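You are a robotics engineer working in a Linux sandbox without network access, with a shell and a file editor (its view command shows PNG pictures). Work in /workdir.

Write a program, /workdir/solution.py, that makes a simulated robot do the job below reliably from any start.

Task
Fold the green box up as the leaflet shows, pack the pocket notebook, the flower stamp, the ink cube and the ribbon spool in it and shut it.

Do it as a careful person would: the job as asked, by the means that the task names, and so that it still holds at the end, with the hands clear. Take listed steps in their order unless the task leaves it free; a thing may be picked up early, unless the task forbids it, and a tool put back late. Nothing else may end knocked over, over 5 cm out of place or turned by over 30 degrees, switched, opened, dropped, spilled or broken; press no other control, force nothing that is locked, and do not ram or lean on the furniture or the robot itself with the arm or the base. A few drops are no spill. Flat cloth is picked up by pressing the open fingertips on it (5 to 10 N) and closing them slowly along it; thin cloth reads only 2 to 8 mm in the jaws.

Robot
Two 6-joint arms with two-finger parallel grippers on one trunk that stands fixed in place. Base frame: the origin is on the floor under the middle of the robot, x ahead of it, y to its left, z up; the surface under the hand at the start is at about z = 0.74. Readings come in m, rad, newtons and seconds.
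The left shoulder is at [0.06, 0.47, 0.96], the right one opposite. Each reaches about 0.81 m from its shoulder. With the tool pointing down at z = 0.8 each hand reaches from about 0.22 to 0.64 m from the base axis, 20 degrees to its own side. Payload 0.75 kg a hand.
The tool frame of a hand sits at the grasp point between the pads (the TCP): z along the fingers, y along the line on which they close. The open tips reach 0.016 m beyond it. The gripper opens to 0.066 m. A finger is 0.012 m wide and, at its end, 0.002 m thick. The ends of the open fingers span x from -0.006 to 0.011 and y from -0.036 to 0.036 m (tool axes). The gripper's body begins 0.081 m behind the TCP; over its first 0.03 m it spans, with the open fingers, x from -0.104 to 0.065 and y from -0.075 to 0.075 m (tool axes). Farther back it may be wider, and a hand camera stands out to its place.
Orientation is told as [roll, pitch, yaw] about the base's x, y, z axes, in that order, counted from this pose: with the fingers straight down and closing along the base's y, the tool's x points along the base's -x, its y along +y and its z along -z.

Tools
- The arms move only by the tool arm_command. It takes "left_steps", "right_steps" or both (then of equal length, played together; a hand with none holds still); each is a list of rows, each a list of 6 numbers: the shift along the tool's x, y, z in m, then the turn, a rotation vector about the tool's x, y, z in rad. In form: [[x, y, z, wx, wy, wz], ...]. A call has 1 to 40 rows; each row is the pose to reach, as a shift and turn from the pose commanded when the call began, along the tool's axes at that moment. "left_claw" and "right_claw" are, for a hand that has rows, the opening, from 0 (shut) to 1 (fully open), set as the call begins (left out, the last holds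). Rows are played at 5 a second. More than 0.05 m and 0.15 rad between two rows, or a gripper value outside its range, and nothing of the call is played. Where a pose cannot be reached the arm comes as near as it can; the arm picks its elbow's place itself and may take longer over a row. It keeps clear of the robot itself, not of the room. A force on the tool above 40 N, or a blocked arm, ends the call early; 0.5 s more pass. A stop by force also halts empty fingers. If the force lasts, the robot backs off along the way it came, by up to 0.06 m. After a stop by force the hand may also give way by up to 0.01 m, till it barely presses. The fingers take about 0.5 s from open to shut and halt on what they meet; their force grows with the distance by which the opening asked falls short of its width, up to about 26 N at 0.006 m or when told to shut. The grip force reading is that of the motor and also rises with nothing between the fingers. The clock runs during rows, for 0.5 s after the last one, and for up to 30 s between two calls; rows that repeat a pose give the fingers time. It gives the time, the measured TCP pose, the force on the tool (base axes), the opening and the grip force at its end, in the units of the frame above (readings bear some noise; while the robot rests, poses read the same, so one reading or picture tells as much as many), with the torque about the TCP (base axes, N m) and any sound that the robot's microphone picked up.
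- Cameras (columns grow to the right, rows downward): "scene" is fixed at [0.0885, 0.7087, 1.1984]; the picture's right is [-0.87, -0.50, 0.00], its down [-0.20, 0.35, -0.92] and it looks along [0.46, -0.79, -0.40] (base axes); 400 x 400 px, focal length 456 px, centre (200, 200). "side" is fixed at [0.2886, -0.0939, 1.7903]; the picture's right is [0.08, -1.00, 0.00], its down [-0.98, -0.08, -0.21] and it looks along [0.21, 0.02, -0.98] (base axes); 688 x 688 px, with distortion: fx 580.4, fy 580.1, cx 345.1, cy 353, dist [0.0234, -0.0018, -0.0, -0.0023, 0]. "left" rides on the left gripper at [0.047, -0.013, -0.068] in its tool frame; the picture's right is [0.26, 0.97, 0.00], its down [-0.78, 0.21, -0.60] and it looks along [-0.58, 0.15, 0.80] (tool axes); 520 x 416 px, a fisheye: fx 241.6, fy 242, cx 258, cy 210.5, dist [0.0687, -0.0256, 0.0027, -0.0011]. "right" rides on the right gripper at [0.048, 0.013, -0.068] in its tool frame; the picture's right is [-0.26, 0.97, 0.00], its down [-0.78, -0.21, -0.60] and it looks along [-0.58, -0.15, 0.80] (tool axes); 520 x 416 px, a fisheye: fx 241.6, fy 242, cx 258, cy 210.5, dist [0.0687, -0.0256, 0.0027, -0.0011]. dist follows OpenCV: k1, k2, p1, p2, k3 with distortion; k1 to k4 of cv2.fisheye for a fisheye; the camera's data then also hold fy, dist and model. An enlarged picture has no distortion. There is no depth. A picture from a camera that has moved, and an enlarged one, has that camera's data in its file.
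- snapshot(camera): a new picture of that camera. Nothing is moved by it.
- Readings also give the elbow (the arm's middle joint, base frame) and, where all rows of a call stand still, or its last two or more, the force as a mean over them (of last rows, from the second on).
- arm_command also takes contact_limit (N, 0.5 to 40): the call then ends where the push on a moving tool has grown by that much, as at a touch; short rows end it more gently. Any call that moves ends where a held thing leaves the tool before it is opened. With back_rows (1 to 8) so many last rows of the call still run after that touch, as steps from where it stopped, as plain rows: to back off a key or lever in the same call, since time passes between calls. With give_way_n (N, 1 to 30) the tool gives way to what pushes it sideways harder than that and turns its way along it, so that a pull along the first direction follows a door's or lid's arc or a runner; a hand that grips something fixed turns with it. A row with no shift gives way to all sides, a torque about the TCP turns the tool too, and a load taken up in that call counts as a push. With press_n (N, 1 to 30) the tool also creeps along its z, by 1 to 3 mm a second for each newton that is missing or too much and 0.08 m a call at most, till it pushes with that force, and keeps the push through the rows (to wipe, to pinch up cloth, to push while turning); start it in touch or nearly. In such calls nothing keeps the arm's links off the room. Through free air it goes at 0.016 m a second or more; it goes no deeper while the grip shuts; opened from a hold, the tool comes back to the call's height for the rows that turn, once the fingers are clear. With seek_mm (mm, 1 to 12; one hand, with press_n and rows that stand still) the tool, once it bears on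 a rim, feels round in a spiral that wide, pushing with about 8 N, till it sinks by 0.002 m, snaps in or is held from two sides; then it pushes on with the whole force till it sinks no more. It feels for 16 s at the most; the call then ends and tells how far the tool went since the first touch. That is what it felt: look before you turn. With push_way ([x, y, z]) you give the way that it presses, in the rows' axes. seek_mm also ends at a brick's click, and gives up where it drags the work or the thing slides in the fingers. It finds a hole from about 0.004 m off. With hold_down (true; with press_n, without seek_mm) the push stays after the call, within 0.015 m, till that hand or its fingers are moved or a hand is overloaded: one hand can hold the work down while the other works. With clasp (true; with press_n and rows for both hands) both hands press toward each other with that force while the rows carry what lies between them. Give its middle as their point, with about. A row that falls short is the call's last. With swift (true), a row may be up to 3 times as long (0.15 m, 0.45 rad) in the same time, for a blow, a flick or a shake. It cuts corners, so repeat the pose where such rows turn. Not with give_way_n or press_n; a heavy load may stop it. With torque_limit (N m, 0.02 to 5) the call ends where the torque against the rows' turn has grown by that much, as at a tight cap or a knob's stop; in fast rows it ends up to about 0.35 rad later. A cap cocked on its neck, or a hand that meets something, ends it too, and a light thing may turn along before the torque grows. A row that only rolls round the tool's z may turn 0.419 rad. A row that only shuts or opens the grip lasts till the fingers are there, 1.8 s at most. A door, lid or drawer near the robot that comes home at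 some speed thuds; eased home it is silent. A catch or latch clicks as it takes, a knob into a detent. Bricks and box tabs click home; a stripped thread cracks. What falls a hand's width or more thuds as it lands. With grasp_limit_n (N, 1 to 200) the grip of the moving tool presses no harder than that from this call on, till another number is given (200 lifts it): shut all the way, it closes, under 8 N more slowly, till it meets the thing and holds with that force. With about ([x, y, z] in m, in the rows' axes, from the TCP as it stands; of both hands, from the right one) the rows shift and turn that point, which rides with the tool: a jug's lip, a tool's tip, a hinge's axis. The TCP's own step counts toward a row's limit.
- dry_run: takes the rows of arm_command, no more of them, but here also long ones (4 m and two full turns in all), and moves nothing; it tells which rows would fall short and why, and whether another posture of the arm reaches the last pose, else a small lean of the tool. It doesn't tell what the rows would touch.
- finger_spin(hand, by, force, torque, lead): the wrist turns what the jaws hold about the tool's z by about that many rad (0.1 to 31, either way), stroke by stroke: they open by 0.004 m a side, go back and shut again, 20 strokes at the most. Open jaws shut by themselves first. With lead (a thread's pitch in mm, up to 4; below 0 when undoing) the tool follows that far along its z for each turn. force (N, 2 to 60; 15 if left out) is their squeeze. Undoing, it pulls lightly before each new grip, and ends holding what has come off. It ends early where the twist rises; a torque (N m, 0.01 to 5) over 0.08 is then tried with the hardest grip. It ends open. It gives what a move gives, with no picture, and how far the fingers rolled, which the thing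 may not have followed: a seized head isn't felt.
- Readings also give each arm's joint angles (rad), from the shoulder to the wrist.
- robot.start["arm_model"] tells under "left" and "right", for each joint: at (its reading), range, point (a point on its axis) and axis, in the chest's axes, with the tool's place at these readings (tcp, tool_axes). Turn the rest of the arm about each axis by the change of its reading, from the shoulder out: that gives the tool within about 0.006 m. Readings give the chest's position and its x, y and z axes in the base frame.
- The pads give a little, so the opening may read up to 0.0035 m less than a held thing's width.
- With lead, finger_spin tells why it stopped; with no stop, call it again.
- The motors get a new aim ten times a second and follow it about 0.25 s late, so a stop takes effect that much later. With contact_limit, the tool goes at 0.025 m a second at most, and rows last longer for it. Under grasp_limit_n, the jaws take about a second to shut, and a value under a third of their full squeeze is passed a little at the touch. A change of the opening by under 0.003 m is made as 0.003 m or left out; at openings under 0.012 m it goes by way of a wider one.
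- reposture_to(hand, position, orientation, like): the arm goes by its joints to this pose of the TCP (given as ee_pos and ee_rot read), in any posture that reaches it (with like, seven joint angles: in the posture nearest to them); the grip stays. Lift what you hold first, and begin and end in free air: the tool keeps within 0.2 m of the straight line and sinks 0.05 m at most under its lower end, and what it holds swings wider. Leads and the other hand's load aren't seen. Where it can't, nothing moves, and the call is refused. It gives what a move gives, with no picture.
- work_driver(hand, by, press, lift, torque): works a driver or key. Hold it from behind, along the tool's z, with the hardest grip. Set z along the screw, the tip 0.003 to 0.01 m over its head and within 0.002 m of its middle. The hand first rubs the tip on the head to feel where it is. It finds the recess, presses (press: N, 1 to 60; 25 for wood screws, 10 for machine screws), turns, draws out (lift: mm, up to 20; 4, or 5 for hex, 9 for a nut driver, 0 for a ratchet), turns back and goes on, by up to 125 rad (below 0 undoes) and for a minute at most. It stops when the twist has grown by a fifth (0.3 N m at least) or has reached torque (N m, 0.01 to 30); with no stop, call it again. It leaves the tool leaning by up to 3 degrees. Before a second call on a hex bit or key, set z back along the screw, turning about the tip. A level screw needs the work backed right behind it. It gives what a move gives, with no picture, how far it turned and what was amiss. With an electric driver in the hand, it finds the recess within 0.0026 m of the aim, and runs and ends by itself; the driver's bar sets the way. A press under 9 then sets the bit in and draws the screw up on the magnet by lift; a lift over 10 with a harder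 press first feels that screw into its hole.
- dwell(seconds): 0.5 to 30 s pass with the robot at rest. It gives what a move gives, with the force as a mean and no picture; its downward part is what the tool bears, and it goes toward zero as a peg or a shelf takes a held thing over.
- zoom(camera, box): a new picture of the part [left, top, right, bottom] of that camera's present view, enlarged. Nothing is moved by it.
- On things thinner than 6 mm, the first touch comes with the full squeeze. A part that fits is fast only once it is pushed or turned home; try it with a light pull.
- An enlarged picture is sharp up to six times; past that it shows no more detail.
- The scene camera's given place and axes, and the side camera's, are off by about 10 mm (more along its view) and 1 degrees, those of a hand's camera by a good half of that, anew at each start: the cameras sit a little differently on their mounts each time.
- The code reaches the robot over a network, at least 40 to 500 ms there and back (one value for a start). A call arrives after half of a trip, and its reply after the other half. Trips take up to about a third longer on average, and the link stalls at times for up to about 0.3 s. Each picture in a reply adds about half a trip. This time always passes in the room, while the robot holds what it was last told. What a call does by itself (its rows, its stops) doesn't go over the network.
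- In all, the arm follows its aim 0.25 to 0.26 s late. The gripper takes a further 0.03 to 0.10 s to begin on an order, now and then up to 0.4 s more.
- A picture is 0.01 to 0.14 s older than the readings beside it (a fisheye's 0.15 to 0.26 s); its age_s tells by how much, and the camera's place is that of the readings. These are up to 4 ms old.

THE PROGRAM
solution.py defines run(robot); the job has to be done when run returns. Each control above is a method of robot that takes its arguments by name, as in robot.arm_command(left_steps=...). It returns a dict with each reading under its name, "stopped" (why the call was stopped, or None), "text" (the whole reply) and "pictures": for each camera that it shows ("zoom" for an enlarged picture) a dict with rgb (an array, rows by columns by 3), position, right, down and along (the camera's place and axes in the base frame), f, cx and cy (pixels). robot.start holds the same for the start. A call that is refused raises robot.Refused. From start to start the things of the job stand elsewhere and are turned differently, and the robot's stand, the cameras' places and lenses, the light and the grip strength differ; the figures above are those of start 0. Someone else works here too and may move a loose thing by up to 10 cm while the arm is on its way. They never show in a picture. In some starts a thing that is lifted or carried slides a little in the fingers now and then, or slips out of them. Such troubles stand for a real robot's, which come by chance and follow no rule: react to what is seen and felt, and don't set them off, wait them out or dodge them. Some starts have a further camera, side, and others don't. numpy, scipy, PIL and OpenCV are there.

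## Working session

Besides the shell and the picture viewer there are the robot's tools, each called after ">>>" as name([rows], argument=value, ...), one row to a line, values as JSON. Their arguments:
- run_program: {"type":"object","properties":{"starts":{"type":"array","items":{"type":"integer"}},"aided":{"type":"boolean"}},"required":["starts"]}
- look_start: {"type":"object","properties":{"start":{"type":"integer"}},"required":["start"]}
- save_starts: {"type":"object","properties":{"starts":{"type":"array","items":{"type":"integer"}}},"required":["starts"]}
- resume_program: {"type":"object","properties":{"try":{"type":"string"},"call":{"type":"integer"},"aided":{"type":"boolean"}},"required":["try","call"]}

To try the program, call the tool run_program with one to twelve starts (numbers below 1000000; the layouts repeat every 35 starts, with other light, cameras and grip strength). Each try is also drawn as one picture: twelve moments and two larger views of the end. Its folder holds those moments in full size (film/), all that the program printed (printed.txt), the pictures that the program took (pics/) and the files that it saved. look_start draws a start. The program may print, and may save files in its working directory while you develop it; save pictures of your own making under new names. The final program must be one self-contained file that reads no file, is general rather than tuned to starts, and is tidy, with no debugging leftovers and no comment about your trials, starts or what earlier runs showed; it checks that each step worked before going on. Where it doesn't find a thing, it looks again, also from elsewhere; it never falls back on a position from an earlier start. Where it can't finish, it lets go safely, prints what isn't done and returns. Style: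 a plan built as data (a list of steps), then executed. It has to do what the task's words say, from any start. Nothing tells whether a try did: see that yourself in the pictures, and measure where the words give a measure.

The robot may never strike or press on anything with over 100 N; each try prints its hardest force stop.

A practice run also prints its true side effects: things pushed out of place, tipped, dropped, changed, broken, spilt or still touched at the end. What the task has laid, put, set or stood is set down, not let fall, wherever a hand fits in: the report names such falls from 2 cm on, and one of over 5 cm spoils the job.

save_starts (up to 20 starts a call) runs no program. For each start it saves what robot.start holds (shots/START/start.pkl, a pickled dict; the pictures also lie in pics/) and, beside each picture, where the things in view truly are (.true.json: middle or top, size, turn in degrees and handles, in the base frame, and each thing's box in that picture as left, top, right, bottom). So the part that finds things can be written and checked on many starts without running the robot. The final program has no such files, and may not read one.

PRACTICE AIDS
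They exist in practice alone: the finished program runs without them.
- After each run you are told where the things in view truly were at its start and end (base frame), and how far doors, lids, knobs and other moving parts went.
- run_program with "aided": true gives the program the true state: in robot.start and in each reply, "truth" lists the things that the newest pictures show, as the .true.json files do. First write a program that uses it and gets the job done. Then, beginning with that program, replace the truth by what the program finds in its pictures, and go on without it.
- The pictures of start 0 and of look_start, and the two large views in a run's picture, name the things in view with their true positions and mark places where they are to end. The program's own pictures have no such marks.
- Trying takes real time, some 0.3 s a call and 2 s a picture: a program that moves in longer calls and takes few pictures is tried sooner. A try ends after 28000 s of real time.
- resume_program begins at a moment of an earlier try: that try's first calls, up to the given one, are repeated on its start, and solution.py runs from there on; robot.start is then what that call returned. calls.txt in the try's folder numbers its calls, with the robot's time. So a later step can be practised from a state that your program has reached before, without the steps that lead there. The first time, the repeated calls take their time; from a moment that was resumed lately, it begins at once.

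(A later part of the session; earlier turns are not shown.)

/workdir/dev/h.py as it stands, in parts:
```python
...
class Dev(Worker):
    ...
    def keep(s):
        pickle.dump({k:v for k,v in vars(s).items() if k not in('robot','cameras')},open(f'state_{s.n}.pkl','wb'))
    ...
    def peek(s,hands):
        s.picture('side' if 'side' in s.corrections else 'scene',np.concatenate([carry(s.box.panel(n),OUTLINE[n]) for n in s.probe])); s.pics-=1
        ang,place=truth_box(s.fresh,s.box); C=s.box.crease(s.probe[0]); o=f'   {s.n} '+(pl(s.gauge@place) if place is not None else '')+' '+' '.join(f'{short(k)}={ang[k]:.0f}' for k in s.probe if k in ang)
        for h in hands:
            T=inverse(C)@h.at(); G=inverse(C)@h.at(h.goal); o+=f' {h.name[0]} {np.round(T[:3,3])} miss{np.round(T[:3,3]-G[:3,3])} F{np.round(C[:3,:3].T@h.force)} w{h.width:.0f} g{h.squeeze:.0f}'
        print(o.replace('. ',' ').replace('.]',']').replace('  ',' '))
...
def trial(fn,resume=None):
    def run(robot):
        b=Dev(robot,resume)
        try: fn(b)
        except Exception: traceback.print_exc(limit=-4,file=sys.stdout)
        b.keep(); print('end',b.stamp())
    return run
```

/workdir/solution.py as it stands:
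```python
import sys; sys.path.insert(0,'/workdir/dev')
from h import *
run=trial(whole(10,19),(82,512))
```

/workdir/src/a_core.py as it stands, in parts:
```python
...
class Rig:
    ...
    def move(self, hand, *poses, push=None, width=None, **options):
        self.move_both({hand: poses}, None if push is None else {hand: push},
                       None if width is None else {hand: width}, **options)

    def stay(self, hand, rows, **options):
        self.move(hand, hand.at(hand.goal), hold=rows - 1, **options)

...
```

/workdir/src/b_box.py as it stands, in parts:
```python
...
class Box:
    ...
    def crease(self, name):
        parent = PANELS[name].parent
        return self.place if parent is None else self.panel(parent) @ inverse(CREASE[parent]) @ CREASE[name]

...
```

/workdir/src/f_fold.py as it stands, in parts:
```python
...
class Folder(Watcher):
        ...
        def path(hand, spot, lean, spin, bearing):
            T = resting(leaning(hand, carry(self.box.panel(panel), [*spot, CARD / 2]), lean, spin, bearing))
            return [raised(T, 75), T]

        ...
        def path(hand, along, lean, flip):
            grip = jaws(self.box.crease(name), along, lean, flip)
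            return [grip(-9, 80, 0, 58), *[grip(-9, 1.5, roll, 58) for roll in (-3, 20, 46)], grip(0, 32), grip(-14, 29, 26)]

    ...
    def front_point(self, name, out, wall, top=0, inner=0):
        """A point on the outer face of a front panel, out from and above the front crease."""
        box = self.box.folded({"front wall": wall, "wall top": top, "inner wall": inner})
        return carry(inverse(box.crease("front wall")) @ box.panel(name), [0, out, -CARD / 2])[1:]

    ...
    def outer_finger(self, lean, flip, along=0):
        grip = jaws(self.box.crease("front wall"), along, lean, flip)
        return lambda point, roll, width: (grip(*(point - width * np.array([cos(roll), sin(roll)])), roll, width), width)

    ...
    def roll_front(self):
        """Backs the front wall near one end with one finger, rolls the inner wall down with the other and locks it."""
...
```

>>> resume_program(try="082_start0", call=512, aided=true)

```text
start 0: the program ran to its end; ended at 1481 s after 312 calls; force stops 4, the hardest at 40 N; side effects: none; picture: runs/084_start0/film.png
truly, at the start (base frame, m): green box middle [0.487, -0.109, 0.741], turned -1.0 degrees; pocket notebook middle [0.627, 0.297, 0.748], turned -35.0 degrees; green box inside top [0.487, -0.107, 0.743], turned -1.0 degrees; flower stamp middle [0.43, 0.277, 0.75], turned 10.0 degrees; ink cube middle [0.37, -0.438, 0.75], turned -88.0 degrees; ribbon spool middle [0.558, -0.429, 0.749], turned -169.0 degrees; green box left front ear middle [0.376, -0.215, 0.741], turned to -0.0 degrees (shut 90.0, open 0.0); green box left side middle [0.377, -0.108, 0.741], turned to 0.0 degrees (shut 90.0, open 0.0); green box front wall middle [0.486, -0.214, 0.741], turned to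 -0.0 degrees (shut 90.0, open 0.0); green box wall top middle [0.486, -0.241, 0.741], turned to -0.0 degrees (shut 90.0, open 0.0); green box inner wall middle [0.485, -0.268, 0.741], turned to 0.0 degrees (shut 90.0, open 0.0); green box left lid wing middle [0.39, 0.101, 0.741], turned to 0.0 degrees (shut 90.0, open 0.0); green box left back ear middle [0.379, -0.003, 0.741], turned to 0.0 degrees (shut 90.0, open 0.0); green box back wall middle [0.489, -0.004, 0.741], turned to -0.0 degrees (shut 90.0, open 0.0); green box right front ear middle [0.596, -0.218, 0.741], turned to -0.0 degrees (shut 90.0, open 0.0); green box lid middle [0.49, 0.096, 0.741], turned to 0.0 degrees (shut 90.0, open 0.0)
truly, at the end (base frame, m): green box middle [0.46, -0.007, 0.742], turned -14.0 degrees; pocket notebook middle [0.627, 0.297, 0.748], turned -35.0 degrees; green box inside top [0.46, -0.005, 0.744], turned -14.0 degrees; flower stamp middle [0.448, 0.463, 0.75], turned -1.0 degrees; ink cube middle [0.37, -0.438, 0.75], turned -88.0 degrees; ribbon spool middle [0.558, -0.429, 0.749], turned -169.0 degrees
truly, parts that move: green box left front ear turns from 90 (shut) to 0 (open) degrees: -0 at the start, -49.5 to 144.3 on the way, 86.4 at the end; green box left side turns from 90 (shut) to 0 (open) degrees: 0 at the start, 0 to 151.9 on the way, 88.8 at the end; green box front wall turns from 90 (shut) to 0 (open) degrees: -0 at the start, -0.2 to 90.6 on the way, 52.1 at the end; green box wall top turns from 90 (shut) to 0 (open) degrees: -0 at the start, -0.1 to 97 on the way, 55.2 at the end; green box inner wall turns from 90 (shut) to 0 (open) degrees: 0 at the start, 0 to 85.4 on the way, 49.9 at the end; green box left lid wing turns from 90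 (shut) to 0 (open) degrees: 0 at the start, 0 to 0.4 on the way, 0.4 at the end; green box left back ear turns from 90 (shut) to 0 (open) degrees: 0 at the start, -49.4 to 149.4 on the way, 77 at the end; green box back wall turns from 90 (shut) to 0 (open) degrees: -0 at the start, -0.6 to 3.6 on the way, 1.5 at the end
10]
  way 540 r 1.00 le=0,fl=0
  way 542 l 0.96 sp=(0, 62),le=10,sp=225,be=-30
  look 576 (416,-74,-2.0) err(-0.5,-0.9,0.1) fw=52/48 wt=6/35 iw=53/28
#12 lock the inner wall [576 p137 1014s real 111 cpu 18]
  way 576 r 0.88 le=-15,fl=0
  way 578 l 0.88 sp=(36, 45),le=30,sp=90,be=0
  way 608 l 0.84 al=25,le=65,sw=10,fl=1
  TEXT 620 stopped in row 3 (left hand): the force on the tool passed its limit at 40 N (the readings are from after the stop)
While trying to lock the inner wall: the arm stopped in row 3 (left hand): the force on the tool passed its limit at 40 N (the readings are from after the stop); the commanded pose is now the measured one.
  look 638 (428,-62,0.4) err(-0.4,-0.1,0.2) rfe=84/87 fw=45/44 wt=75/50 iw=9/36
  way 640 r 0.86 le=-15,fl=0
  way 642 l 0.88 sp=(36, 45),le=30,sp=90,be=0
  TEXT 664 stopped in row 3 (right hand): the held thing left the tool
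  way 672 l 0.81 al=45,le=65,sw=0,fl=1
  TEXT 685 stopped in row 3 (left hand): the force on the tool passed its limit at 40 N (the readings are from after the stop)
While trying to lock the inner wall: the arm stopped in row 3 (left hand): the force on the tool passed its limit at 40 N (the readings are from after the stop); the commanded pose is now the measured one.
  look 703 (443,-11,-16.7) err(0.0,-1.2,0.2) lfe=90/86 fw=52/52 wt=94/55 iw=-1/42
  way 705 r 0.74 le=-15,fl=0
  way 707 l 0.92 sp=(36, 62),le=20,sp=90,be=0
  way 737 l 1.00 al=35,le=65,sw=10,fl=1
  TEXT 749 stopped in row 3 (left hand): the force on the tool passed its limit at 40 N (the readings are from after the stop)
While trying to lock the inner wall: the arm stopped in row 3 (left hand): the force on the tool passed its limit at 40 N (the readings are from after the stop); the commanded pose is now the measured one.
  look 767 (457,2,-13.3) err(-0.0,0.6,0.1) rfe=73/87 lfe=90/86 fw=56/52 wt=6/55 iw=99/50
  aside flower stamp
  way 769 l 0.97 go=1,si=180,le=0,fl=1
  things 774 fs(440,314,-87.8) err(0.3,-0.9,1)
  things 786 fs(448,463,0.7) err(0.1,-0.3,2)
  aside pocket notebook
While trying to lock the inner wall: there is no room to put the pocket notebook aside.
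  look 800 (457,1,-13.6) err(0.2,0.5,-0.0) rfe=73/87 lfe=90/86 fw=55/52 wt=11/55 iw=96/50
  aside pocket notebook
While trying to lock the inner wall: there is no room to put the pocket notebook aside.
  look 816 (457,0,-13.6) err(0.1,0.2,-0.0) rfe=73/87 lfe=90/86 fw=53/52 wt=19/55 iw=89/50 bw=4/2
GAVE UP lock the inner wall
end [824 p178 1481s real 529 cpu 68]
```

```bash
cd /workdir; head -c 500 runs/084_start0/printed.txt; sed -n '1,95p' runs/084_start0/trace.txt | cut -c1-170 | awk 'NR>=28'
```

```text
#10 lift the front wall [512 p120 909s real 0 cpu 1]
  way 512 r 1.00 al=0,le=0,fl=0
  look 530 (415,-74,-2.2) err(-1.6,-0.9,-0.1) iw=21/19
  look 540 (416,-73,-2.1) err(-0.5,-0.3,0.1) fw=0/-0 wt=1/2 iw=19/19
#11 raise the front wall [540 p130 948s real 47 cpu 10]
  way 540 r 1.00 le=0,fl=0
  way 542 l 0.96 sp=(0, 62),le=10,sp=225,be=-30
  look 576 (416,-74,-2.0) err(-0.5,-0.9,0.1) fw=52/48 wt=6/35 iw=53/28
#12 lock the inner wall [576 p137 1014s real 111 cpu 18]
  way 576 r 0.88 le=-15,fl=0
  w553 975s anchor:258<approach:26 | l [-2 64 1] m[-2 2 -2] F[6 -7 17] w0 g20 | r [-1 -176 88] m[-1 0 0] F[-2 0 -1] w50 g0
554 976s raise_front:243<perform:182 | l [-2 64 1] m[-2 2 -2] F[5 -7 17] w0 g20 | r* [0 -175 24] m[0 0 1] F[-3 -1 3] w50 g0
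555 978s raise_front:245<perform:182 | l [-2 64 1] m[-2 2 -2] F[5 -5 16] w0 g20 | r* [0 -157 21] m[0 -1 1] F[-5 -3 4] w50 g0
556 980s raise_front:247<perform:182 | l [-2 64 1] m[-2 2 -1] F[3 -3 16] w0 g21 | r* [1 -131 71] m[1 -6 -3] F[-1 -2 -6] w50 g1
557 981s raise_front:247<perform:182 | l [-2 64 1] m[-2 2 -2] F[3 -5 17] w0 g21 | r* [0 -85 101] m[0 0 2] F[-3 -4 -2] w50 g0
558 982s raise_front:247<perform:182 | l [-2 64 1] m[-2 2 -2] F[4 -4 17] w0 g21 | r* [1 -38 97] m[1 -1 0] F[-6 -7 4] w50 g0
559 984s raise_front:247<perform:182 | l [-2 64 1] m[-2 2 -2] F[3 -5 16] w0 g21 | r* [1 -24 78] m[1 1 3] F[-7 -7 5] w50 g0
560 985s raise_front:247<perform:182 | l [-2 64 1] m[-2 2 -2] F[3 -3 17] w0 g20 | r* [1 -20 55] m[1 5 4] F[-5 -4 6] w49 g0
561 986s settle:344<raise_front:249 | l [-2 64 1] m[-2 2 -2] F[3 -3 17] w0 g20 | r* [-4 -26 49] m[-4 -1 -3] F[-1 0 5] w49 g0
562 987s settle:344<raise_front:249 | l [-2 64 1] m[-2 2 -2] F[2 -3 16] w0 g20 | r* [-4 -25 51] m[-4 0 -1] F[7 7 -1] w50 g0
563 988s settle:344<raise_front:249 | l [-2 64 1] m[-2 2 -2] F[2 -4 17] w0 g20 | r* [-2 -24 52] m[-2 1 0] F[-2 0 -2] w50 g0
564 999s raise_front:250<perform:182 | l [-2 64 1] m[-2 2 -2] F[2 -1 18] w0 g20 | r [0 -23 55] m[0 2 3] F[1 2 0] w50 g0
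565 1001s raise_front:251<perform:182 | l [-2 64 1] m[-2 2 -2] F[1 -1 17] w0 g20 | r* [0 -34 105] m[0 0 -1] F[9 6 -4] w50 g0
566 1002s raise_front:252<perform:182 | l [-2 64 1] m[-2 2 -2] F[2 -2 18] w0 g20 | r* [-1 -65 136] m[-1 0 -2] F[8 5 -5] w50 g0
567 1004s let_up:34<raise_front:254 | l* [-2 64 1] m[-2 2 -1] F[-9 11 8] w0 g20 | r [-2 -66 136] m[-2 0 -2] F[8 4 -5] w50 g0
568 1005s let_up:35<raise_front:254 | l* [-1 63 76] m[-1 1 -1] F[0 0 -6] w0 g20 | r [-2 -65 136] m[-2 0 -2] F[7 4 -4] w50 g0
569 1009s travel:144<visit:67 | l* [-41 21 195] m[1 0 -1] F[11 -16 1] w66 g0 | r [-2 -66 137] m[-2 0 -1] F[7 4 -3] w50 g0
570 1010s visit:68<lookout:80 | l [-41 21 195] m[1 0 -1] F[9 -15 2] w66 g0 | r [-2 -66 137] m[-2 0 -1] F[6 3 -4] w50 g0
571 1013s travel:144<visit:67 | l [-41 21 195] m[0 0 -1] F[9 -13 0] w66 g0
572 1014s visit:68<lookout:80 | l [-41 21 196] m[0 0 0] F[8 -12 1] w66 g0
577 1025s travel:144<park:154 | l [-42 22 197] m[0 0 1] F[5 -8 -1] w66 g0
578 1026s anchor:258<park:155 | l [-42 22 198] m[0 1 2] F[5 -8 0] w66 g0
579 1029s travel:144<approach:25 | l* [35 45 77] m[-1 0 0] F[1 -2 3] w0 g20
580 1030s anchor:258<approach:26 | l [35 44 78] m[-1 -1 0] F[7 -6 0] w0 g20
584 1032s with_holder:67<front_way:221 | l* [35 46 7] m[-1 1 -1] F[-3 5 4] w0 g21
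585 1033s press:29<with_holder:69 | l* [35 45 1] m[-1 0 -2] F[-2 2 6] w0 g20
586 1034s press:30<with_holder:69 | l* [35 45 1] m[-1 0 -2] F[0 -1 8] w0 g20
587 1035s press:31<with_holder:69 | l* [35 45 1] m[-1 0 -2] F[6 -7 14] w0 g20
588 1039s travel:144<approach:25 | l [35 45 1] m[-1 0 -2] F[5 -6 14] w0 g21 | r* [38 -133 93] m[-2 0 -1] F[0 0 2] w66 g0
589 1040s anchor:258<approach:26 | l [35 45 1] m[-1 0 -2] F[4 -7 15] w0 g20 | r [38 -133 93] m[-2 0 -1] F[1 1 -1] w66 g0
590 1041s roll_front:277<perform:182 | l [35 45 1] m[-1 0 -2] F[4 -6 15] w0 g20 | r* [39 -88 48] m[-1 0 -1] F[-8 -4 3] w66 g0
591 1042s settle:344<roll_front:278 | l [35 45 1] m[-1 0 -2] F[4 -5 15] w0 g20 | r* [40 -89 49] m[-1 -1 0] F[10 4 -6] w66 g0
592 1044s roll_front:279<perform:182 | l [35 45 0] m[-1 0 -2] F[3 -3 15] w0 g20 | r* [42 -69 65] m[2 0 1] F[0 -5 4] w66 g0
593 1046s roll_front:282<perform:182 | l [35 45 0] m[-1 0 -2] F[3 -3 16] w0 g20 | r* [42 -66 59] m[2 1 4] F[1 -4 -5] w66 g0
594 1047s roll_front:282<perform:182 | l [35 45 0] m[-1 0 -2] F[3 -3 16] w0 g20 | r* [43 -67 59] m[3 2 6] F[-3 -5 2] w60 g1
595 1049s roll_front:282<perform:182 | l [35 46 0] m[-1 1 -2] F[3 -4 15] w0 g21 | r* [42 -65 52] m[2 2 4] F[0 -4 -6] w55 g2
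596 1051s roll_front:282<perform:182 | l [35 46 1] m[-1 1 -2] F[2 -2 16] w0 g21 | r* [43 -63 48] m[3 3 5] F[-3 -4 -4] w49 g2
597 1052s roll_front:282<perform:182 | l [36 46 1] m[0 1 -2] F[1 -2 16] w0 g20 | r* [39 -62 37] m[-1 4 0] F[-8 -7 4] w44 g1
598 1054s roll_front:282<perform:182 | l [36 46 1] m[0 1 -2] F[2 -2 16] w0 g21 | r* [39 -64 33] m[-1 4 0] F[-9 -7 5] w38 g2
599 1056s roll_front:282<perform:182 | l [36 47 1] m[0 2 -2] F[1 -1 17] w0 g20 | r* [39 -66 28] m[-2 4 0] F[-6 -4 6] w32 g4
600 1057s roll_front:282<perform:182 | l [36 47 1] m[0 2 -2] F[1 -2 17] w0 g20 | r* [38 -69 23] m[-2 4 0] F[-10 -6 6] w27 g1
601 1058s roll_front:282<perform:182 | l [36 47 1] m[0 2 -2] F[2 -1 16] w0 g20 | r* [38 -72 20] m[-2 3 0] F[-10 -6 7] w20 g2
602 1059s roll_front:282<perform:182 | l [36 47 1] m[0 2 -2] F[0 -2 16] w0 g20 | r* [38 -73 20] m[-2 6 0] F[-6 -3 7] w20 g13
603 1061s roll_front:284<perform:182 | l [36 47 1] m[0 2 -2] F[1 -2 15] w0 g20 | r* [38 -73 20] m[-2 6 0] F[-5 -1 10] w19 g26
604 1065s roll_front:285<perform:182 | l [36 47 0] m[0 2 -2] F[1 -1 16] w0 g20 | r [38 -73 20] m[-2 6 0] F[-5 -2 10] w19 g26
605 1066s let_up:34<roll_front:287 | l* [36 46 1] m[0 1 -1] F[-1 0 2] w0 g20 | r [38 -73 20] m[-2 6 0] F[-5 -1 11] w19 g25
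606 1068s let_up:35<roll_front:287 | l* [34 47 76] m[-2 2 -2] F[1 1 -6] w0 g20 | r [38 -73 20] m[-2 6 0] F[-5 0 10] w19 g25
607 1069s lock_front:292<roll_front:288 | l [34 47 77] m[-2 2 -1] F[0 0 -6] w0 g20 | r* [38 -73 20] m[-2 6 0] F[-3 0 10] w18 g25
608 1071s lock_front:293<roll_front:288 | l [35 46 78] m[-1 1 0] F[1 -1 -5] w0 g21 | r* [38 -73 20] m[-2 6 0] F[-2 1 10] w19 g8
609 1080s travel:144<approach:25 | l* [-38 -42 89] m[-13 43 -20] F[1 -2 2] w0 g20 | r [38 -73 20] m[-2 6 0] F[-1 1 12] w19 g8
610 1088s travel:144<approach:25 | l* [-25 -83 107] m[0 2 -3] F[0 1 3] w0 g20 | r [38 -73 20] m[-2 5 0] F[-1 1 10] w19 g8
611 1089s anchor:258<approach:26 | l [-25 -83 107] m[0 2 -3] F[0 1 -1] w0 g20 | r [38 -73 20] m[-2 5 0] F[-2 1 10] w19 g8
612 1090s lock_front:304<roll_front:288 | l* [-25 -83 59] m[0 2 -2] F[-7 9 6] w0 g20 | r [38 -73 20] m[-2 5 0] F[-3 1 10] w19 g8
613 1091s settle:344<lock_front:305 | l* [-25 -84 61] m[0 0 -1] F[-5 8 5] w0 g20 | r [38 -73 20] m[-2 5 0] F[-2 1 10] w19 g8
614 1093s lock_front:306<roll_front:288 | l* [-25 -84 49] m[0 0 -1] F[-6 8 9] w0 g20 | r [38 -73 20] m[-2 5 0] F[0 1 11] w19 g8
615 1094s lock_front:308<roll_front:288 | l* [-25 -85 49] m[0 0 -1] F[-3 4 11] w0 g20 | r [38 -73 20] m[-2 5 0] F[-1 1 10] w19 g8
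616 1096s lock_front:308<roll_front:288 | l* [-25 -85 48] m[0 0 -1] F[-1 -2 16] w0 g20 | r [38 -73 20] m[-2 5 0] F[-1 2 9] w19 g8
617 1097s lock_front:308<roll_front:288 | l* [-25 -85 48] m[0 -1 -2] F[-3 3 29] w0 g20 | r [38 -73 20] m[-2 5 0] F[0 0 10] w19 g9
618 1098s lock_front:308<roll_front:288 | l* [-24 -85 48] m[1 0 -2] F[-2 1 34] w0 g20 | r [38 -73 20] m[-2 5 0] F[0 2 9] w19 g8
619 1100s lock_front:308<roll_front:288 | l* [-24 -85 48] m[1 -1 -2] F[-1 0 36] w0 g20 | r [38 -73 20] m[-2 5 0] F[1 2 9] w19 g8
620 1101s lock_front:308<roll_front:288 | l* [-25 -85 49] m[0 0 0] F[-3 3 4] w0 g20 | r [38 -73 20] m[-2 5 0] F[7 5 4] w19 g8
621 1102s let_go:161<perform:173 | l* [-24 -85 51] m[1 0 2] F[0 2 -5] w0 g20 | r [38 -73 20] m[-2 5 0] F[7 5 2] w19 g8
622 1104s let_go:161<perform:173 | l* [-29 -48 80] m[3 -4 12] F[7 -10 -8] w0 g21 | r [38 -73 20] m[-2 5 0] F[6 4 1] w19 g9
623 1105s anchor:258<let_go:164 | l [-30 -46 76] m[2 -1 8] F[2 -2 0] w0 g21 | r [38 -73 20] m[-2 5 0] F[5 4 2] w19 g8
624 1106s let_go:161<perform:173 | l [-30 -46 75] m[2 -1 7] F[2 -2 1] w0 g20 | r* [35 -68 23] m[-3 5 2] F[1 1 -6] w25 g2
625 1108s let_go:161<perform:173 | l [-30 -46 75] m[2 -1 7] F[1 0 1] w0 g21 | r* [49 -65 76] m[-1 8 12] F[2 1 -6] w32 g0
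626 1108s anchor:258<let_go:164 | l [-30 -46 75] m[2 -1 7] F[1 1 1] w0 g20 | r [52 -70 73] m[2 3 9] F[0 -1 2] w32 g0
627 1117s travel:144<park:154 | r [50 -71 70] m[1 2 6] F[-2 -1 2] w32 g0
```

```bash
cd /workdir; grep -n "def raise_front" -A28 old/src1/e_fold.py; grep -l "raise_front\|lift_front" runs/*/solution.py | tr '\n' ' '
```

```text
212:    def raise_front(self, spots):
213-        """Lifts the front wall with the outer finger and bends its upper part in over the ears."""
214-        top, inner = self.box.angle["wall top"] + 9, self.box.angle["inner wall"] + 18
215-
216-        def keys(lean, flip):
217-            at = self.outer_finger(lean, flip)
218-            under = [at(np.array(point), -45, 50) for point in ((112, 70), (112, 6), (112, 3), (92, 3))]
219-            rise = [at(self.front_point("inner wall", 36, wall, top, inner), -45, 50) for wall in np.linspace(0, 90, 12)]
220-            over = [at(self.front_point("inner wall", 34, 91, 18, bend), -45 + 0.3 * (bend - inner), 50)
221-                    for bend in np.linspace(inner, 96, 8)]
222-            return under, rise[:4], rise[4:8], rise[8:], over[:4], over[4:]
223-
224-        hand, (under, *stretches) = self.front_way(keys, spots)
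225-        under = [T for T, _ in under]
226-        self.approach(hand, under[0], 50)
227-        self.move(hand, under[1], step=15)
228-        self.settle(hand)
229-        self.move(hand, *under[2:], step=5)
230-        for stretch in stretches:
231-            self.move(hand, *[T for T, _ in stretch])
232-            self.note("lag", self.correct(hand, 0.7))
233-        self.settle(hand)
234-        self.look("held", CAMS)
235-        self.wait(10)
236-        self.ease(hand, *[T for T, _ in stretches[-1][::-1]], raised(stretches[-2][0][0], 15))
237-        self.move(hand, hand.at(hand.goal) @ shift(0, 0, -45), step=15)
238-        self.look("raised", CAMS)
239-
240-    def roll_front(self, along, lean, flip, spots):
runs/050_start0/solution.py runs/051_start0/solution.py 
```

```bash
cd /workdir; for r in 047 048 049 050 051 052; do echo "== $r"; tail -n +2 runs/${r}_start0/solution.py | cut -c1-200 | tail -14; cut -c1-220 runs/${r}_start0/printed.txt | tail -12; done 2>&1 | head -150
```

```text
== 047
sys.path.insert(0,'/workdir/dev')
from h import *
SP=[(x,y) for x in (-40,0,40) for y in (-60,0,60)]
def go(b):
    for n in ('left side','right side'): b.lay_over(n,94,'base',SP)
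    for n,g in (('left front ear',85),('right front ear',85),('left back ear',87),('right back ear',87)): b.turn_ear(n,g,'base',SP)
    b.park(); b.look()
run=trial(go,(45,56))
 [84] left side [ 385.7 -106.8] -3.2 tilt 0 ls=94 lbe=-37 rs=64 lfe=-37
pair r 0.92 {'along': 40, 'lean': 0, 'spin': 45} l 0.92 {'spot': (-40, 60), 'lean': 20, 'spin': 90, 'bearing': -30} 25.8 | lag 7.4 | lag 3.1 | lag 2.9 | lag 13.0 | 
 [106] held, miss 3.9 [ 385.2 -108.5] -3.8 tilt 0 rs=160 rfe=-75 lbe=-37 ls=94 rbe=-75

 [114] right side [ 384.7 -108.7] -4.0 tilt 0 lbe=-37 rs=95 ls=94 rfe=-42 rbe=-42
Traceback (most recent call last):
  File "e_fold.py", line 189, in turn_ear
  File "e_fold.py", line 142, in sweep
  File "d_plan.py", line 96, in choices
h.Trouble: no posture reaches the work

 [116] failed [ 384.7 -108.7] -4.0 tilt 0 lbe=-37 rs=95 ls=94 rfe=-42 rbe=-42
== 048
sys.path.insert(0,'/workdir/dev')
from h import *
SP=[(x,y) for x in (-40,0,40) for y in (-60,0,60)]
def go(b):
    for n,g in (('left front ear',85),('right front ear',85),('left back ear',87),('right back ear',87)): b.turn_ear(n,g,'base',SP)
    b.park(); b.look()
run=trial(go,(47,114))

 [166] right front ear [ 384.6 -109.3] -3.9 tilt 0 rfe=86 lbe=-37 ls=89 lfe=84 rs=89 rbe=-42
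pair l 0.80 {'lean': 5, 'flip': 1} r 0.49 {'spot': (0, -60), 'lean': 40, 'spin': 90, 'bearing': 30} 25.5 | lag 1.7 | lag 1.5 | lag 0.6 | lag 0.9 | lag 0.8 | 
 [184] held, miss 0.8 [ 385.1 -109. ] -4.0 tilt 0 lbe=146 ls=89 rfe=86 lfe=84 rs=89 rbe=-42

 [192] left back ear [ 385.9 -108.3] -3.8 tilt 0 lbe=84 lfe=84 rfe=86 ls=88 rs=89
pair l 0.26 {'lean': 20, 'flip': 1} r 0.57 {'spot': (0, -60), 'lean': 30, 'spin': 90, 'bearing': 30} 43.0 | lag 1.4 | lag 0.8 | lag 2.0 | lag 1.8 | lag 3.9 | 
 [217] held, miss 3.7 [ 386.6 -108.7] -4.1 tilt 0 rbe=146 rs=92 rfe=86 lfe=84 ls=88 lbe=84

 [225] right back ear [ 385.  -107.7] -3.0 tilt 0 rbe=85 rfe=86 lfe=84 rs=92 lbe=84 ls=88

 [231]  [ 385.  -107.7] -3.0 tilt 0 
== 049
sys.path.insert(0,'/workdir/dev')
from h import *
SP=[(x,y) for x in (-30,0,30) for y in (45,65)]
def go(b):
    h,o=b.start_fold('wall top',(-15,0,15)); b.let_up(h); b.park(); b.look()
    b.roll_front(SP)
run=trial(go,(48,231))
lag 8.6 25.0 0.5 | 
 [332] down [377.1 -97.2] -0.8 tilt 0 iw=154 fw=17 rfe=86 wt=14 rbe=85 lfe=85 lbe=84 rs=91 ls=91
lag 2.6 17.2 0.0 | 
 [337] down [377.1 -97.2] -0.8 tilt 0 fw=16 iw=85 rfe=86 rbe=85 wt=6 lfe=85 lbe=84 rs=91 ls=91
lag 3.1 13.2 0.5 | 
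 [342] down [377.1 -97.2] -0.8 tilt 0 fw=16 iw=85 rfe=86 wt=6 rbe=85 lfe=85 lbe=84 rs=91 ls=91
0.0 19.5 | 
 [347] squeezed [377.1 -97.2] -0.8 tilt 0 fw=16 iw=85 rfe=86 wt=6 rbe=85 lfe=85 lbe=84 rs=91 ls=91

 [352] pressed [377.1 -97.2] -0.8 tilt 0 fw=16 iw=85 wt=6 rbe=85 lfe=85 lbe=84 rs=91 ls=91 rfe=86

 [362] free [376.8 -96.9] -0.7 tilt 0 iw=85 rbe=85 lbe=84 rfe=86 fw=16 lfe=85 wt=6 rs=91 ls=91
== 050
sys.path.insert(0,'/workdir/dev')
from h import *
SP=[(x,y) for x in (-30,0,30) for y in (45,65)]
def go(b):
    b.raise_front(SP); b.roll_front(SP)
run=trial(go,(49,267))
 [348] down [380.8 -95.9] 0.0 tilt 0 iw=129 fw=83 rbe=85 rfe=89 lbe=84 lfe=89 rs=90 ls=90

  TEXT 349 ['stopped in row 4 (right hand): the held thing left the tool; the commanded pose is now the measured one']
Traceback (most recent call last):
  File "a_core.py", line 289, in move_both
  File "/workdir/dev/h.py", line 32, in play
    def play(s,*a,**k): super().play(*a,**k); s.keep()
                        ~~~~~~~~~~~~^^^^^^^^
  File "a_core.py", line 274, in play
h.Trouble: the arm stopped: stopped in row 4 (right hand): the held thing left the tool; the commanded pose is now the measured one

 [351] failed [378.4 -97.8] -1.2 tilt 0 iw=138 fw=91 wt=20 rfe=90 lfe=90 rbe=85 lbe=84 rs=91 ls=91
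== 051
sys.path.insert(0,'/workdir/dev')
from h import *
SP=[(x,y) for x in (-30,0,30) for y in (45,65)]
def go(b):
    b.raise_front(SP); b.roll_front(SP)
run=trial(go,(49,267))
 [332] down [378.6 -96. ] -0.5 tilt 0 iw=67 wt=8 fw=91 rbe=85 lbe=84 rfe=92 lfe=92 rs=87 ls=87

  TEXT 333 ['stopped in row 4 (right hand): the force on the tool passed its limit at 40 N (the readings are from after the stop); the commanded pose is now the measured one']
Traceback (most recent call last):
  File "a_core.py", line 289, in move_both
  File "/workdir/dev/h.py", line 32, in play
    def play(s,*a,**k): super().play(*a,**k); s.keep()
                        ~~~~~~~~~~~~^^^^^^^^
  File "a_core.py", line 274, in play
h.Trouble: the arm stopped: stopped in row 4 (right hand): the force on the tool passed its limit at 40 N (the readings are from after the stop); the commanded pose is now the measured one

 [335] failed [379.4 -95.8] -0.2 tilt 0 wt=10 iw=78 fw=90 rbe=85 rfe=90 lbe=84 lfe=90 rs=86 ls=87
== 052
def go(b):
    hand=b.right; at=b.outer_finger(8,0); C=b.box.crease("front wall")
    def rep(tag):
        T=inverse(C)@hand.at(); G=inverse(C)@hand.at(hand.goal); w=hand.width
        print(tag,'A',carry(T,[0,-w/2,0]),'B',carry(T,[0,w/2,0]),'miss',T[:3,3]-G[:3,3],'F',C[:3,:3].T@hand.force,f'w{w:.1f} g{hand.squeeze}',end='')
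        b.look('',('side',))
    rep('start'); print(hand.trim*1e3,hand.read)
    hand.trim=np.zeros(6); b.stay(hand,2); rep('notrim')
    for way, top, height in ((142, 8, 41), (160, 8, 40), (170,10,39),(180, 12, 38), (190,14,36),(200, 16, 34),(210,18,32), (220, 18, 29),(230,18,26), (240, 22, 24), (255, 50, 19)):
        back = b.front_point("front wall", height, 90)
        span = back - b.front_point("inner wall", 33, 90, top, way - 90 - top)
        T,w=at(back, np.degrees(np.arctan2(span[1], span[0])), np.hypot(*span))
        b.move(hand,T,width=w,step=4,swing=3,hold=1,grasp_limit_n=200); rep(f'{way} {w:.0f}')
run=trial(go,(51,317))
 [336]  [379.2 -95.3] -0.2 tilt 0 iw=83 wt=12 fw=91 rbe=85 lbe=84 rfe=111 lfe=110 rs=86 ls=86

  TEXT 337 ['stopped in row 2 (right hand): the force on the tool passed its limit at 40 N (the readings are from after the stop); the commanded pose is now the measured one']
Traceback (most recent call last):
  File "a_core.py", line 289, in move_both
  File "/workdir/dev/h.py", line 32, in play
    def play(s,*a,**k): super().play(*a,**k); s.keep()
                        ~~~~~~~~~~~~^^^^^^^^
  File "a_core.py", line 274, in play
h.Trouble: the arm stopped: stopped in row 2 (right hand): the force on the tool passed its limit at 40 N (the readings are from after the stop); the commanded pose is now the measured one

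 [339] failed [380.2 -94.9] -0.0 tilt 0 wt=12 iw=86 fw=90 rbe=85 rfe=94 lbe=84 lfe=94 rs=86 ls=87
```

```bash
cd /workdir; cut -c1-200 runs/051_start0/printed.txt | head -14;  cut -c1-200 runs/049_start0/printed.txt | head -8; for r in 053 054 055 056 057 058; do echo "== $r $(grep trial runs/${r}_start0/solution.py)"; done; cut -c1-150 runs/055_start0/printed.txt | tail -22; tail -20 runs/055_start0/solution.py
```

```text
pair r 1.00 {'lean': 0, 'flip': 0} l 0.93 {'spot': (0, 65), 'lean': 10, 'spin': 0, 'bearing': 30} 31.7 | lag 5.7 | lag 2.3 | lag 3.9 | lag 3.4 | lag 2.6 | 
 [288] held [377.8 -97.3] -0.9 tilt 0 iw=101 wt=19 rbe=85 lbe=84 fw=87 rfe=89 lfe=89 rs=87 ls=87

 [295] raised [377.7 -97.3] -0.9 tilt 0 rbe=85 lbe=84 iw=60 rs=87 ls=87 wt=7 fw=49 rfe=86 lfe=85
pair r 0.58 {'lean': 8, 'flip': 0} l 0.75 {'spot': (0, 65), 'lean': 30, 'spin': 315, 'bearing': -30} 57.6 | 
 [317] up [377.6 -96.6] -1.0 tilt 0 wt=7 iw=60 fw=90 rbe=85 lbe=84 rfe=90 lfe=90 rs=87 ls=87
lag 6.6 43.6 0.0 | 
 [322] down [377.9 -96.6] -0.8 tilt 0 wt=7 iw=60 fw=90 rbe=85 lbe=84 rfe=90 lfe=90 rs=87 ls=87
lag 8.0 43.6 0.0 | 
 [327] down [377.9 -96.5] -0.8 tilt 0 iw=60 wt=7 fw=90 rbe=85 lbe=84 rfe=90 lfe=90 rs=87 ls=87
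lag 9.7 39.6 0.2 | 
 [332] down [378.6 -96. ] -0.5 tilt 0 iw=67 wt=8 fw=91 rbe=85 lbe=84 rfe=92 lfe=92 rs=87 ls=87

  TEXT 333 ['stopped in row 4 (right hand): the force on the tool passed its limit at 40 N (the readings are from after the stop); the commanded pose is now the measured one']
start r 0.70 {'along': 0, 'lean': -8, 'flip': 1} | squeeze 7.4 6.0 21.1 | 10 6.4 8.0 18.7 | 22 4.8 9.3 18.2 | 34 -3.2 6.9 14.1 | top -11.0 0.0 8.4 | 
 [248] wall top [ 382.3 -103.2] -2.7 tilt 4 wt=3 iw=6 lfe=84 rfe=82 ls=88 rs=92 lbe=84 rbe=85
squeeze 5.0 9.2 20.5 | 10 4.2 9.5 20.0 | 22 3.0 9.0 19.9 | 34 -3.0 8.4 19.2 | top -6.2 7.7 14.6 | 
 [261] wall top [377.7 -97.2] -0.8 tilt 1 iw=21 wt=5 lfe=84 rfe=81 ls=88 rs=92 lbe=84 rbe=85

 [267]  [377.7 -97.2] -0.8 tilt 0 
pair r 1.00 {'lean': 0, 'flip': 0, 'roll': -45} l 0.67 {'spot': (0, 65), 'lean': 30, 'spin': 315, 'bearing': -30} 39.0 | 
 [283] under [377.5 -97.2] -1.0 tilt 0 iw=21 wt=5 rbe=85 lbe=84 rfe=81 lfe=84 rs=92 ls=88
== 053 run=trial(go,(51,317))
== 054 run=trial(go,(51,317))
== 055 run=trial(go,(54,347))
== 056 run=trial(go,(54,347))
== 057 run=trial(go,(56,358))
== 058 run=trial(go,(51,295))
8s O [ 0.7 23.6] I [-7.3 23.7] miss [-4.2 -5.8  6. ] F [-2.5  1.2  8.8] w8.0 g26.0
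 [349]  [380.3 -90.9] -0.1 tilt 0 wt=59 iw=120 fw=91 rfe=90 rbe=85 lfe=90 lbe=84 rs=88 ls=88
open O [ 3.  21.2] I [-9.4 21.4] miss [-2.  -5.7  3.6] F [-2.1 -2.8  1.9] w12.4 g3.2
 [351]  [378.5 -92.6] -0.3 tilt 0 iw=122 wt=50 fw=90 rfe=90 rbe=85 lfe=90 lbe=84 rs=88 ls=88
shut O [ 2.4 20.1] I [-5.6 20.2] miss [-1.7 -4.1  2.4] F [-0.7 -1.5  5.1] w8.0 g25.0
 [354]  [378.7 -92.6] -0.4 tilt 0 iw=121 wt=59 fw=91 rfe=90 rbe=85 lfe=90 lbe=84 rs=88 ls=89
open O [ 7.2 18.8] I [-5.6 18.8] miss [-0.3 -1.7  1.1] F [-0.2 -0.4  0.5] w12.8 g2.4
 [356]  [377.7 -96.9] -0.5 tilt 0 iw=121 fw=90 wt=50 rfe=90 rbe=85 lfe=90 lbe=84 rs=88 ls=89
shut O [ 5.7 18.4] I [-2.3 18.4] miss [-0.8 -0.8  0.8] F [-3.  -2.1  4.4] w8.0 g25.0
 [359]  [378.  -95.9] -0.6 tilt 0 iw=121 fw=91 wt=59 rfe=90 rbe=85 lfe=90 lbe=84 rs=89 ls=89
open O [ 7.8 18.4] I [-4.6 18.4] miss [-0.3 -0.9  0.7] F [ 2.7  4.8 -0.2] w12.4 g3.5
 [361]  [377.7 -97.8] -0.5 tilt 0 iw=122 fw=90 wt=50 rfe=90 rbe=85 lfe=90 lbe=84 rs=89 ls=89
shut O [ 6.5 17.5] I [-1.5 17.5] miss [-0.2 -0.  -0.2] F [-1.6 -0.6  5.1] w8.0 g25.3
 [364]  [377.8 -96.8] -0.6 tilt 0 iw=121 fw=91 wt=59 rfe=90 rbe=85 lfe=90 lbe=84 rs=89 ls=89
open O [16.2 18.4] I [-14.2  18.5] miss [-1.  -1.5  0.8] F [1.5 0.1 0.4] w30.4 g0.3
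 [366]  [ 378. -104.] -0.6 tilt 0 iw=104 fw=87 wt=44 rfe=89 rbe=85 lfe=89 lbe=84 rs=89 ls=89
import sys
sys.path.insert(0,'/workdir/dev')
from h import *
def go(b):
    hand=b.right; at=b.outer_finger(8,0); C=b.box.crease("front wall"); inward=-C[:3,1]
    def rep(tag):
        T=inverse(C)@hand.at(); G=inverse(C)@hand.at(hand.goal); w=hand.width
        print(tag,'O',carry(T,[0,-w/2,0])[1:],'I',carry(T,[0,w/2,0])[1:],'miss',T[:3,3]-G[:3,3],'F',C[:3,:3].T@hand.force,f'w{w:.1f} g{hand.squeeze}',end='')
        b.look('',('side',))
    b.wait(8); rep('8s')
    for i in range(3):
        b.stay(hand,3,width=13,push=-6*Z); rep('open')
        b.stay(hand,3,width=0,push=-14*Z); b.wait(3); rep('shut')
    b.ease(hand, hand.at(hand.goal), width=30, hold=3); rep('open')
run=trial(go,(54,347))
```

```bash
cd /workdir; cat > solution.py <<'E'
import sys; sys.path.insert(0,'/workdir/dev')
from h import *
class Stop(Exception): pass
def go(b):
    def stop(*a): raise Stop
    b.let_up=stop
    try: b.roll_front()
    except Stop: pass
    del b.let_up
    b.keep(); b.probe=['front wall','wall top','inner wall']; h=b.right; b.peek([h])
    at=b.outer_finger(-15,0,-45); inward=-b.box.crease('front wall')[:3,1]
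    b.stay(h,4,push=0*Z); b.stay(h,4,push=8*Z)
    for roll in (-6,-12,-18):
        b.move(h,at(b.front_point("front wall", 19, 90), roll, h.width-2)[0],push=4*Z,hold=3)
    b.move(h,at(b.front_point("front wall", 19, 90), 0, h.width)[0],push=0*Z,hold=3)
run=trial(go,(84,576))
E
```

```text
(no output)
```

>>> resume_program(try="084_start0", call=576, aided=true)

```text
start 0: the program ran to its end; ended at 1071 s after 42 calls; force stops 0; side effects: kit box front is still touched; kit box inner is still touched; picture: runs/085_start0/film.png
truly, at the start (base frame, m): green box middle [0.487, -0.109, 0.741], turned -1.0 degrees; pocket notebook middle [0.627, 0.297, 0.748], turned -35.0 degrees; green box inside top [0.487, -0.107, 0.743], turned -1.0 degrees; flower stamp middle [0.43, 0.277, 0.75], turned 10.0 degrees; ink cube middle [0.37, -0.438, 0.75], turned -88.0 degrees; ribbon spool middle [0.558, -0.429, 0.749], turned -169.0 degrees; green box left front ear middle [0.376, -0.215, 0.741], turned to -0.0 degrees (shut 90.0, open 0.0); green box left side middle [0.377, -0.108, 0.741], turned to 0.0 degrees (shut 90.0, open 0.0); green box front wall middle [0.486, -0.214, 0.741], turned to -0.0 degrees (shut 90.0, open 0.0); green box wall top middle [0.486, -0.241, 0.741], turned to -0.0 degrees (shut 90.0, open 0.0); green box inner wall middle [0.485, -0.268, 0.741], turned to 0.0 degrees (shut 90.0, open 0.0); green box left lid wing middle [0.39, 0.101, 0.741], turned to 0.0 degrees (shut 90.0, open 0.0); green box left back ear middle [0.379, -0.003, 0.741], turned to 0.0 degrees (shut 90.0, open 0.0); green box back wall middle [0.489, -0.004, 0.741], turned to -0.0 degrees (shut 90.0, open 0.0); green box right front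 ear middle [0.596, -0.218, 0.741], turned to -0.0 degrees (shut 90.0, open 0.0); green box lid middle [0.49, 0.096, 0.741], turned to 0.0 degrees (shut 90.0, open 0.0)
truly, at the end (base frame, m): green box middle [0.427, -0.077, 0.746], turned -2.0 degrees; pocket notebook middle [0.627, 0.297, 0.748], turned -35.0 degrees; green box inside top [0.427, -0.075, 0.747], turned -2.0 degrees; flower stamp middle [0.43, 0.277, 0.75], turned 10.0 degrees; ink cube middle [0.37, -0.438, 0.75], turned -88.0 degrees; ribbon spool middle [0.558, -0.429, 0.749], turned -169.0 degrees; green box right front ear middle [0.481, -0.157, 0.773], turned to 89.6 degrees (shut 90.0, open 0.0); green box wall top middle [0.424, -0.153, 0.797], turned to 70.1 degrees (shut 90.0, open 0.0); green box inner wall middle [0.424, -0.15, 0.775], turned to 106.3 degrees (shut 90.0, open 0.0); green box front wall middle [0.424, -0.158, 0.773], turned to 89.6 degrees (shut 90.0, open 0.0); green box right back ear middle [0.49, 0.001, 0.766], turned to 86.3 degrees (shut 90.0, open 0.0); green box back wall middle [0.431, 0.028, 0.742], turned to 1.7 degrees (shut 90.0, open 0.0); green box right side middle [0.513, -0.08, 0.769], turned to 89.9 degrees (shut 90.0, open 0.0); green box left back ear middle [0.37, 0.007, 0.766], turned to 85.2 degrees (shut 90.0, open 0.0); green box left front ear middle [0.366, -0.152, 0.773], turned to 89.6 degrees (shut 90.0, open 0.0); green box left side middle [0.34, -0.072, 0.77], turned to 89.8 degrees (shut 90.0, open 0.0)
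truly, parts that move: green box left front ear turns from 90 (shut) to 0 (open) degrees: -0 at the start, -0 to 93.6 on the way, 89.6 at the end; green box left side turns from 90 (shut) to 0 (open) degrees: 0 at the start, 0 to 89.9 on the way, 89.8 at the end; green box front wall turns from 90 (shut) to 0 (open) degrees: -0 at the start, -0.2 to 90.6 on the way, 89.6 at the end; green box wall top turns from 90 (shut) to 0 (open) degrees: -0 at the start, -0 to 95.7 on the way, 70.1 at the end; green box inner wall turns from 90 (shut) to 0 (open) degrees: 0 at the start, 0 to 106.3 on the way, 106.3 at the end; green box left lid wing turns from 90 (shut) to 0 (open) degrees: 0 at the start, 0 to 0.3 on the way, 0.3 at the end; green box left back ear turns from 90 (shut) to 0 (open) degrees: 0 at the start, 0 to 85.3 on the way, 85.2 at the end; green box back wall turns from 90 (shut) to 0 (open) degrees: -0 at the start, -0.7 to 4.4 on the way, 1.7 at the end
  way 576 r 0.88 le=-15,fl=0
  way 578 l 0.88 sp=(36, 45),le=30,sp=90,be=0
  TEXT 601 stopped in row 2 (right hand): the held thing left the tool
  606 (419,-73,-0.9) fw=89 wt=92 iw=69 r [-38 -10 23] miss[ 2 -7 3] F[2 0 4] w18 g26
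  608 (419,-73,-0.8) fw=89 wt=89 iw=74 r [-38 -9 24] miss[ 2 -6 4] F[-1 -1 -0] w18 g23
  610 (419,-72,-0.7) fw=89 wt=85 iw=80 r [-39 -9 26] miss[ 2 -6 6] F[ 6 3 -3] w17 g21
  612 (423,-71,0.4) fw=89 wt=75 iw=95 r [-44 -9 34] miss[-3 -4 13] F[-14 -10 -6] w13 g26
  614 (421,-73,-0.2) fw=89 wt=70 iw=104 r [-41 -7 29] miss[-1 -3 7] F[-13 -8 -11] w12 g26
  616 (420,-74,-0.7) fw=89 wt=66 iw=105 r [-40 -6 27] miss[ 1 -3 5] F[-15 -9 -13] w14 g27
  618 (425,-70,-1.6) fw=90 wt=70 iw=106 r [-44 -8 31] miss[-3 -3 11] F[11 8 2] w10 g22
end [618 p140 1071s real 70 cpu 2]
```

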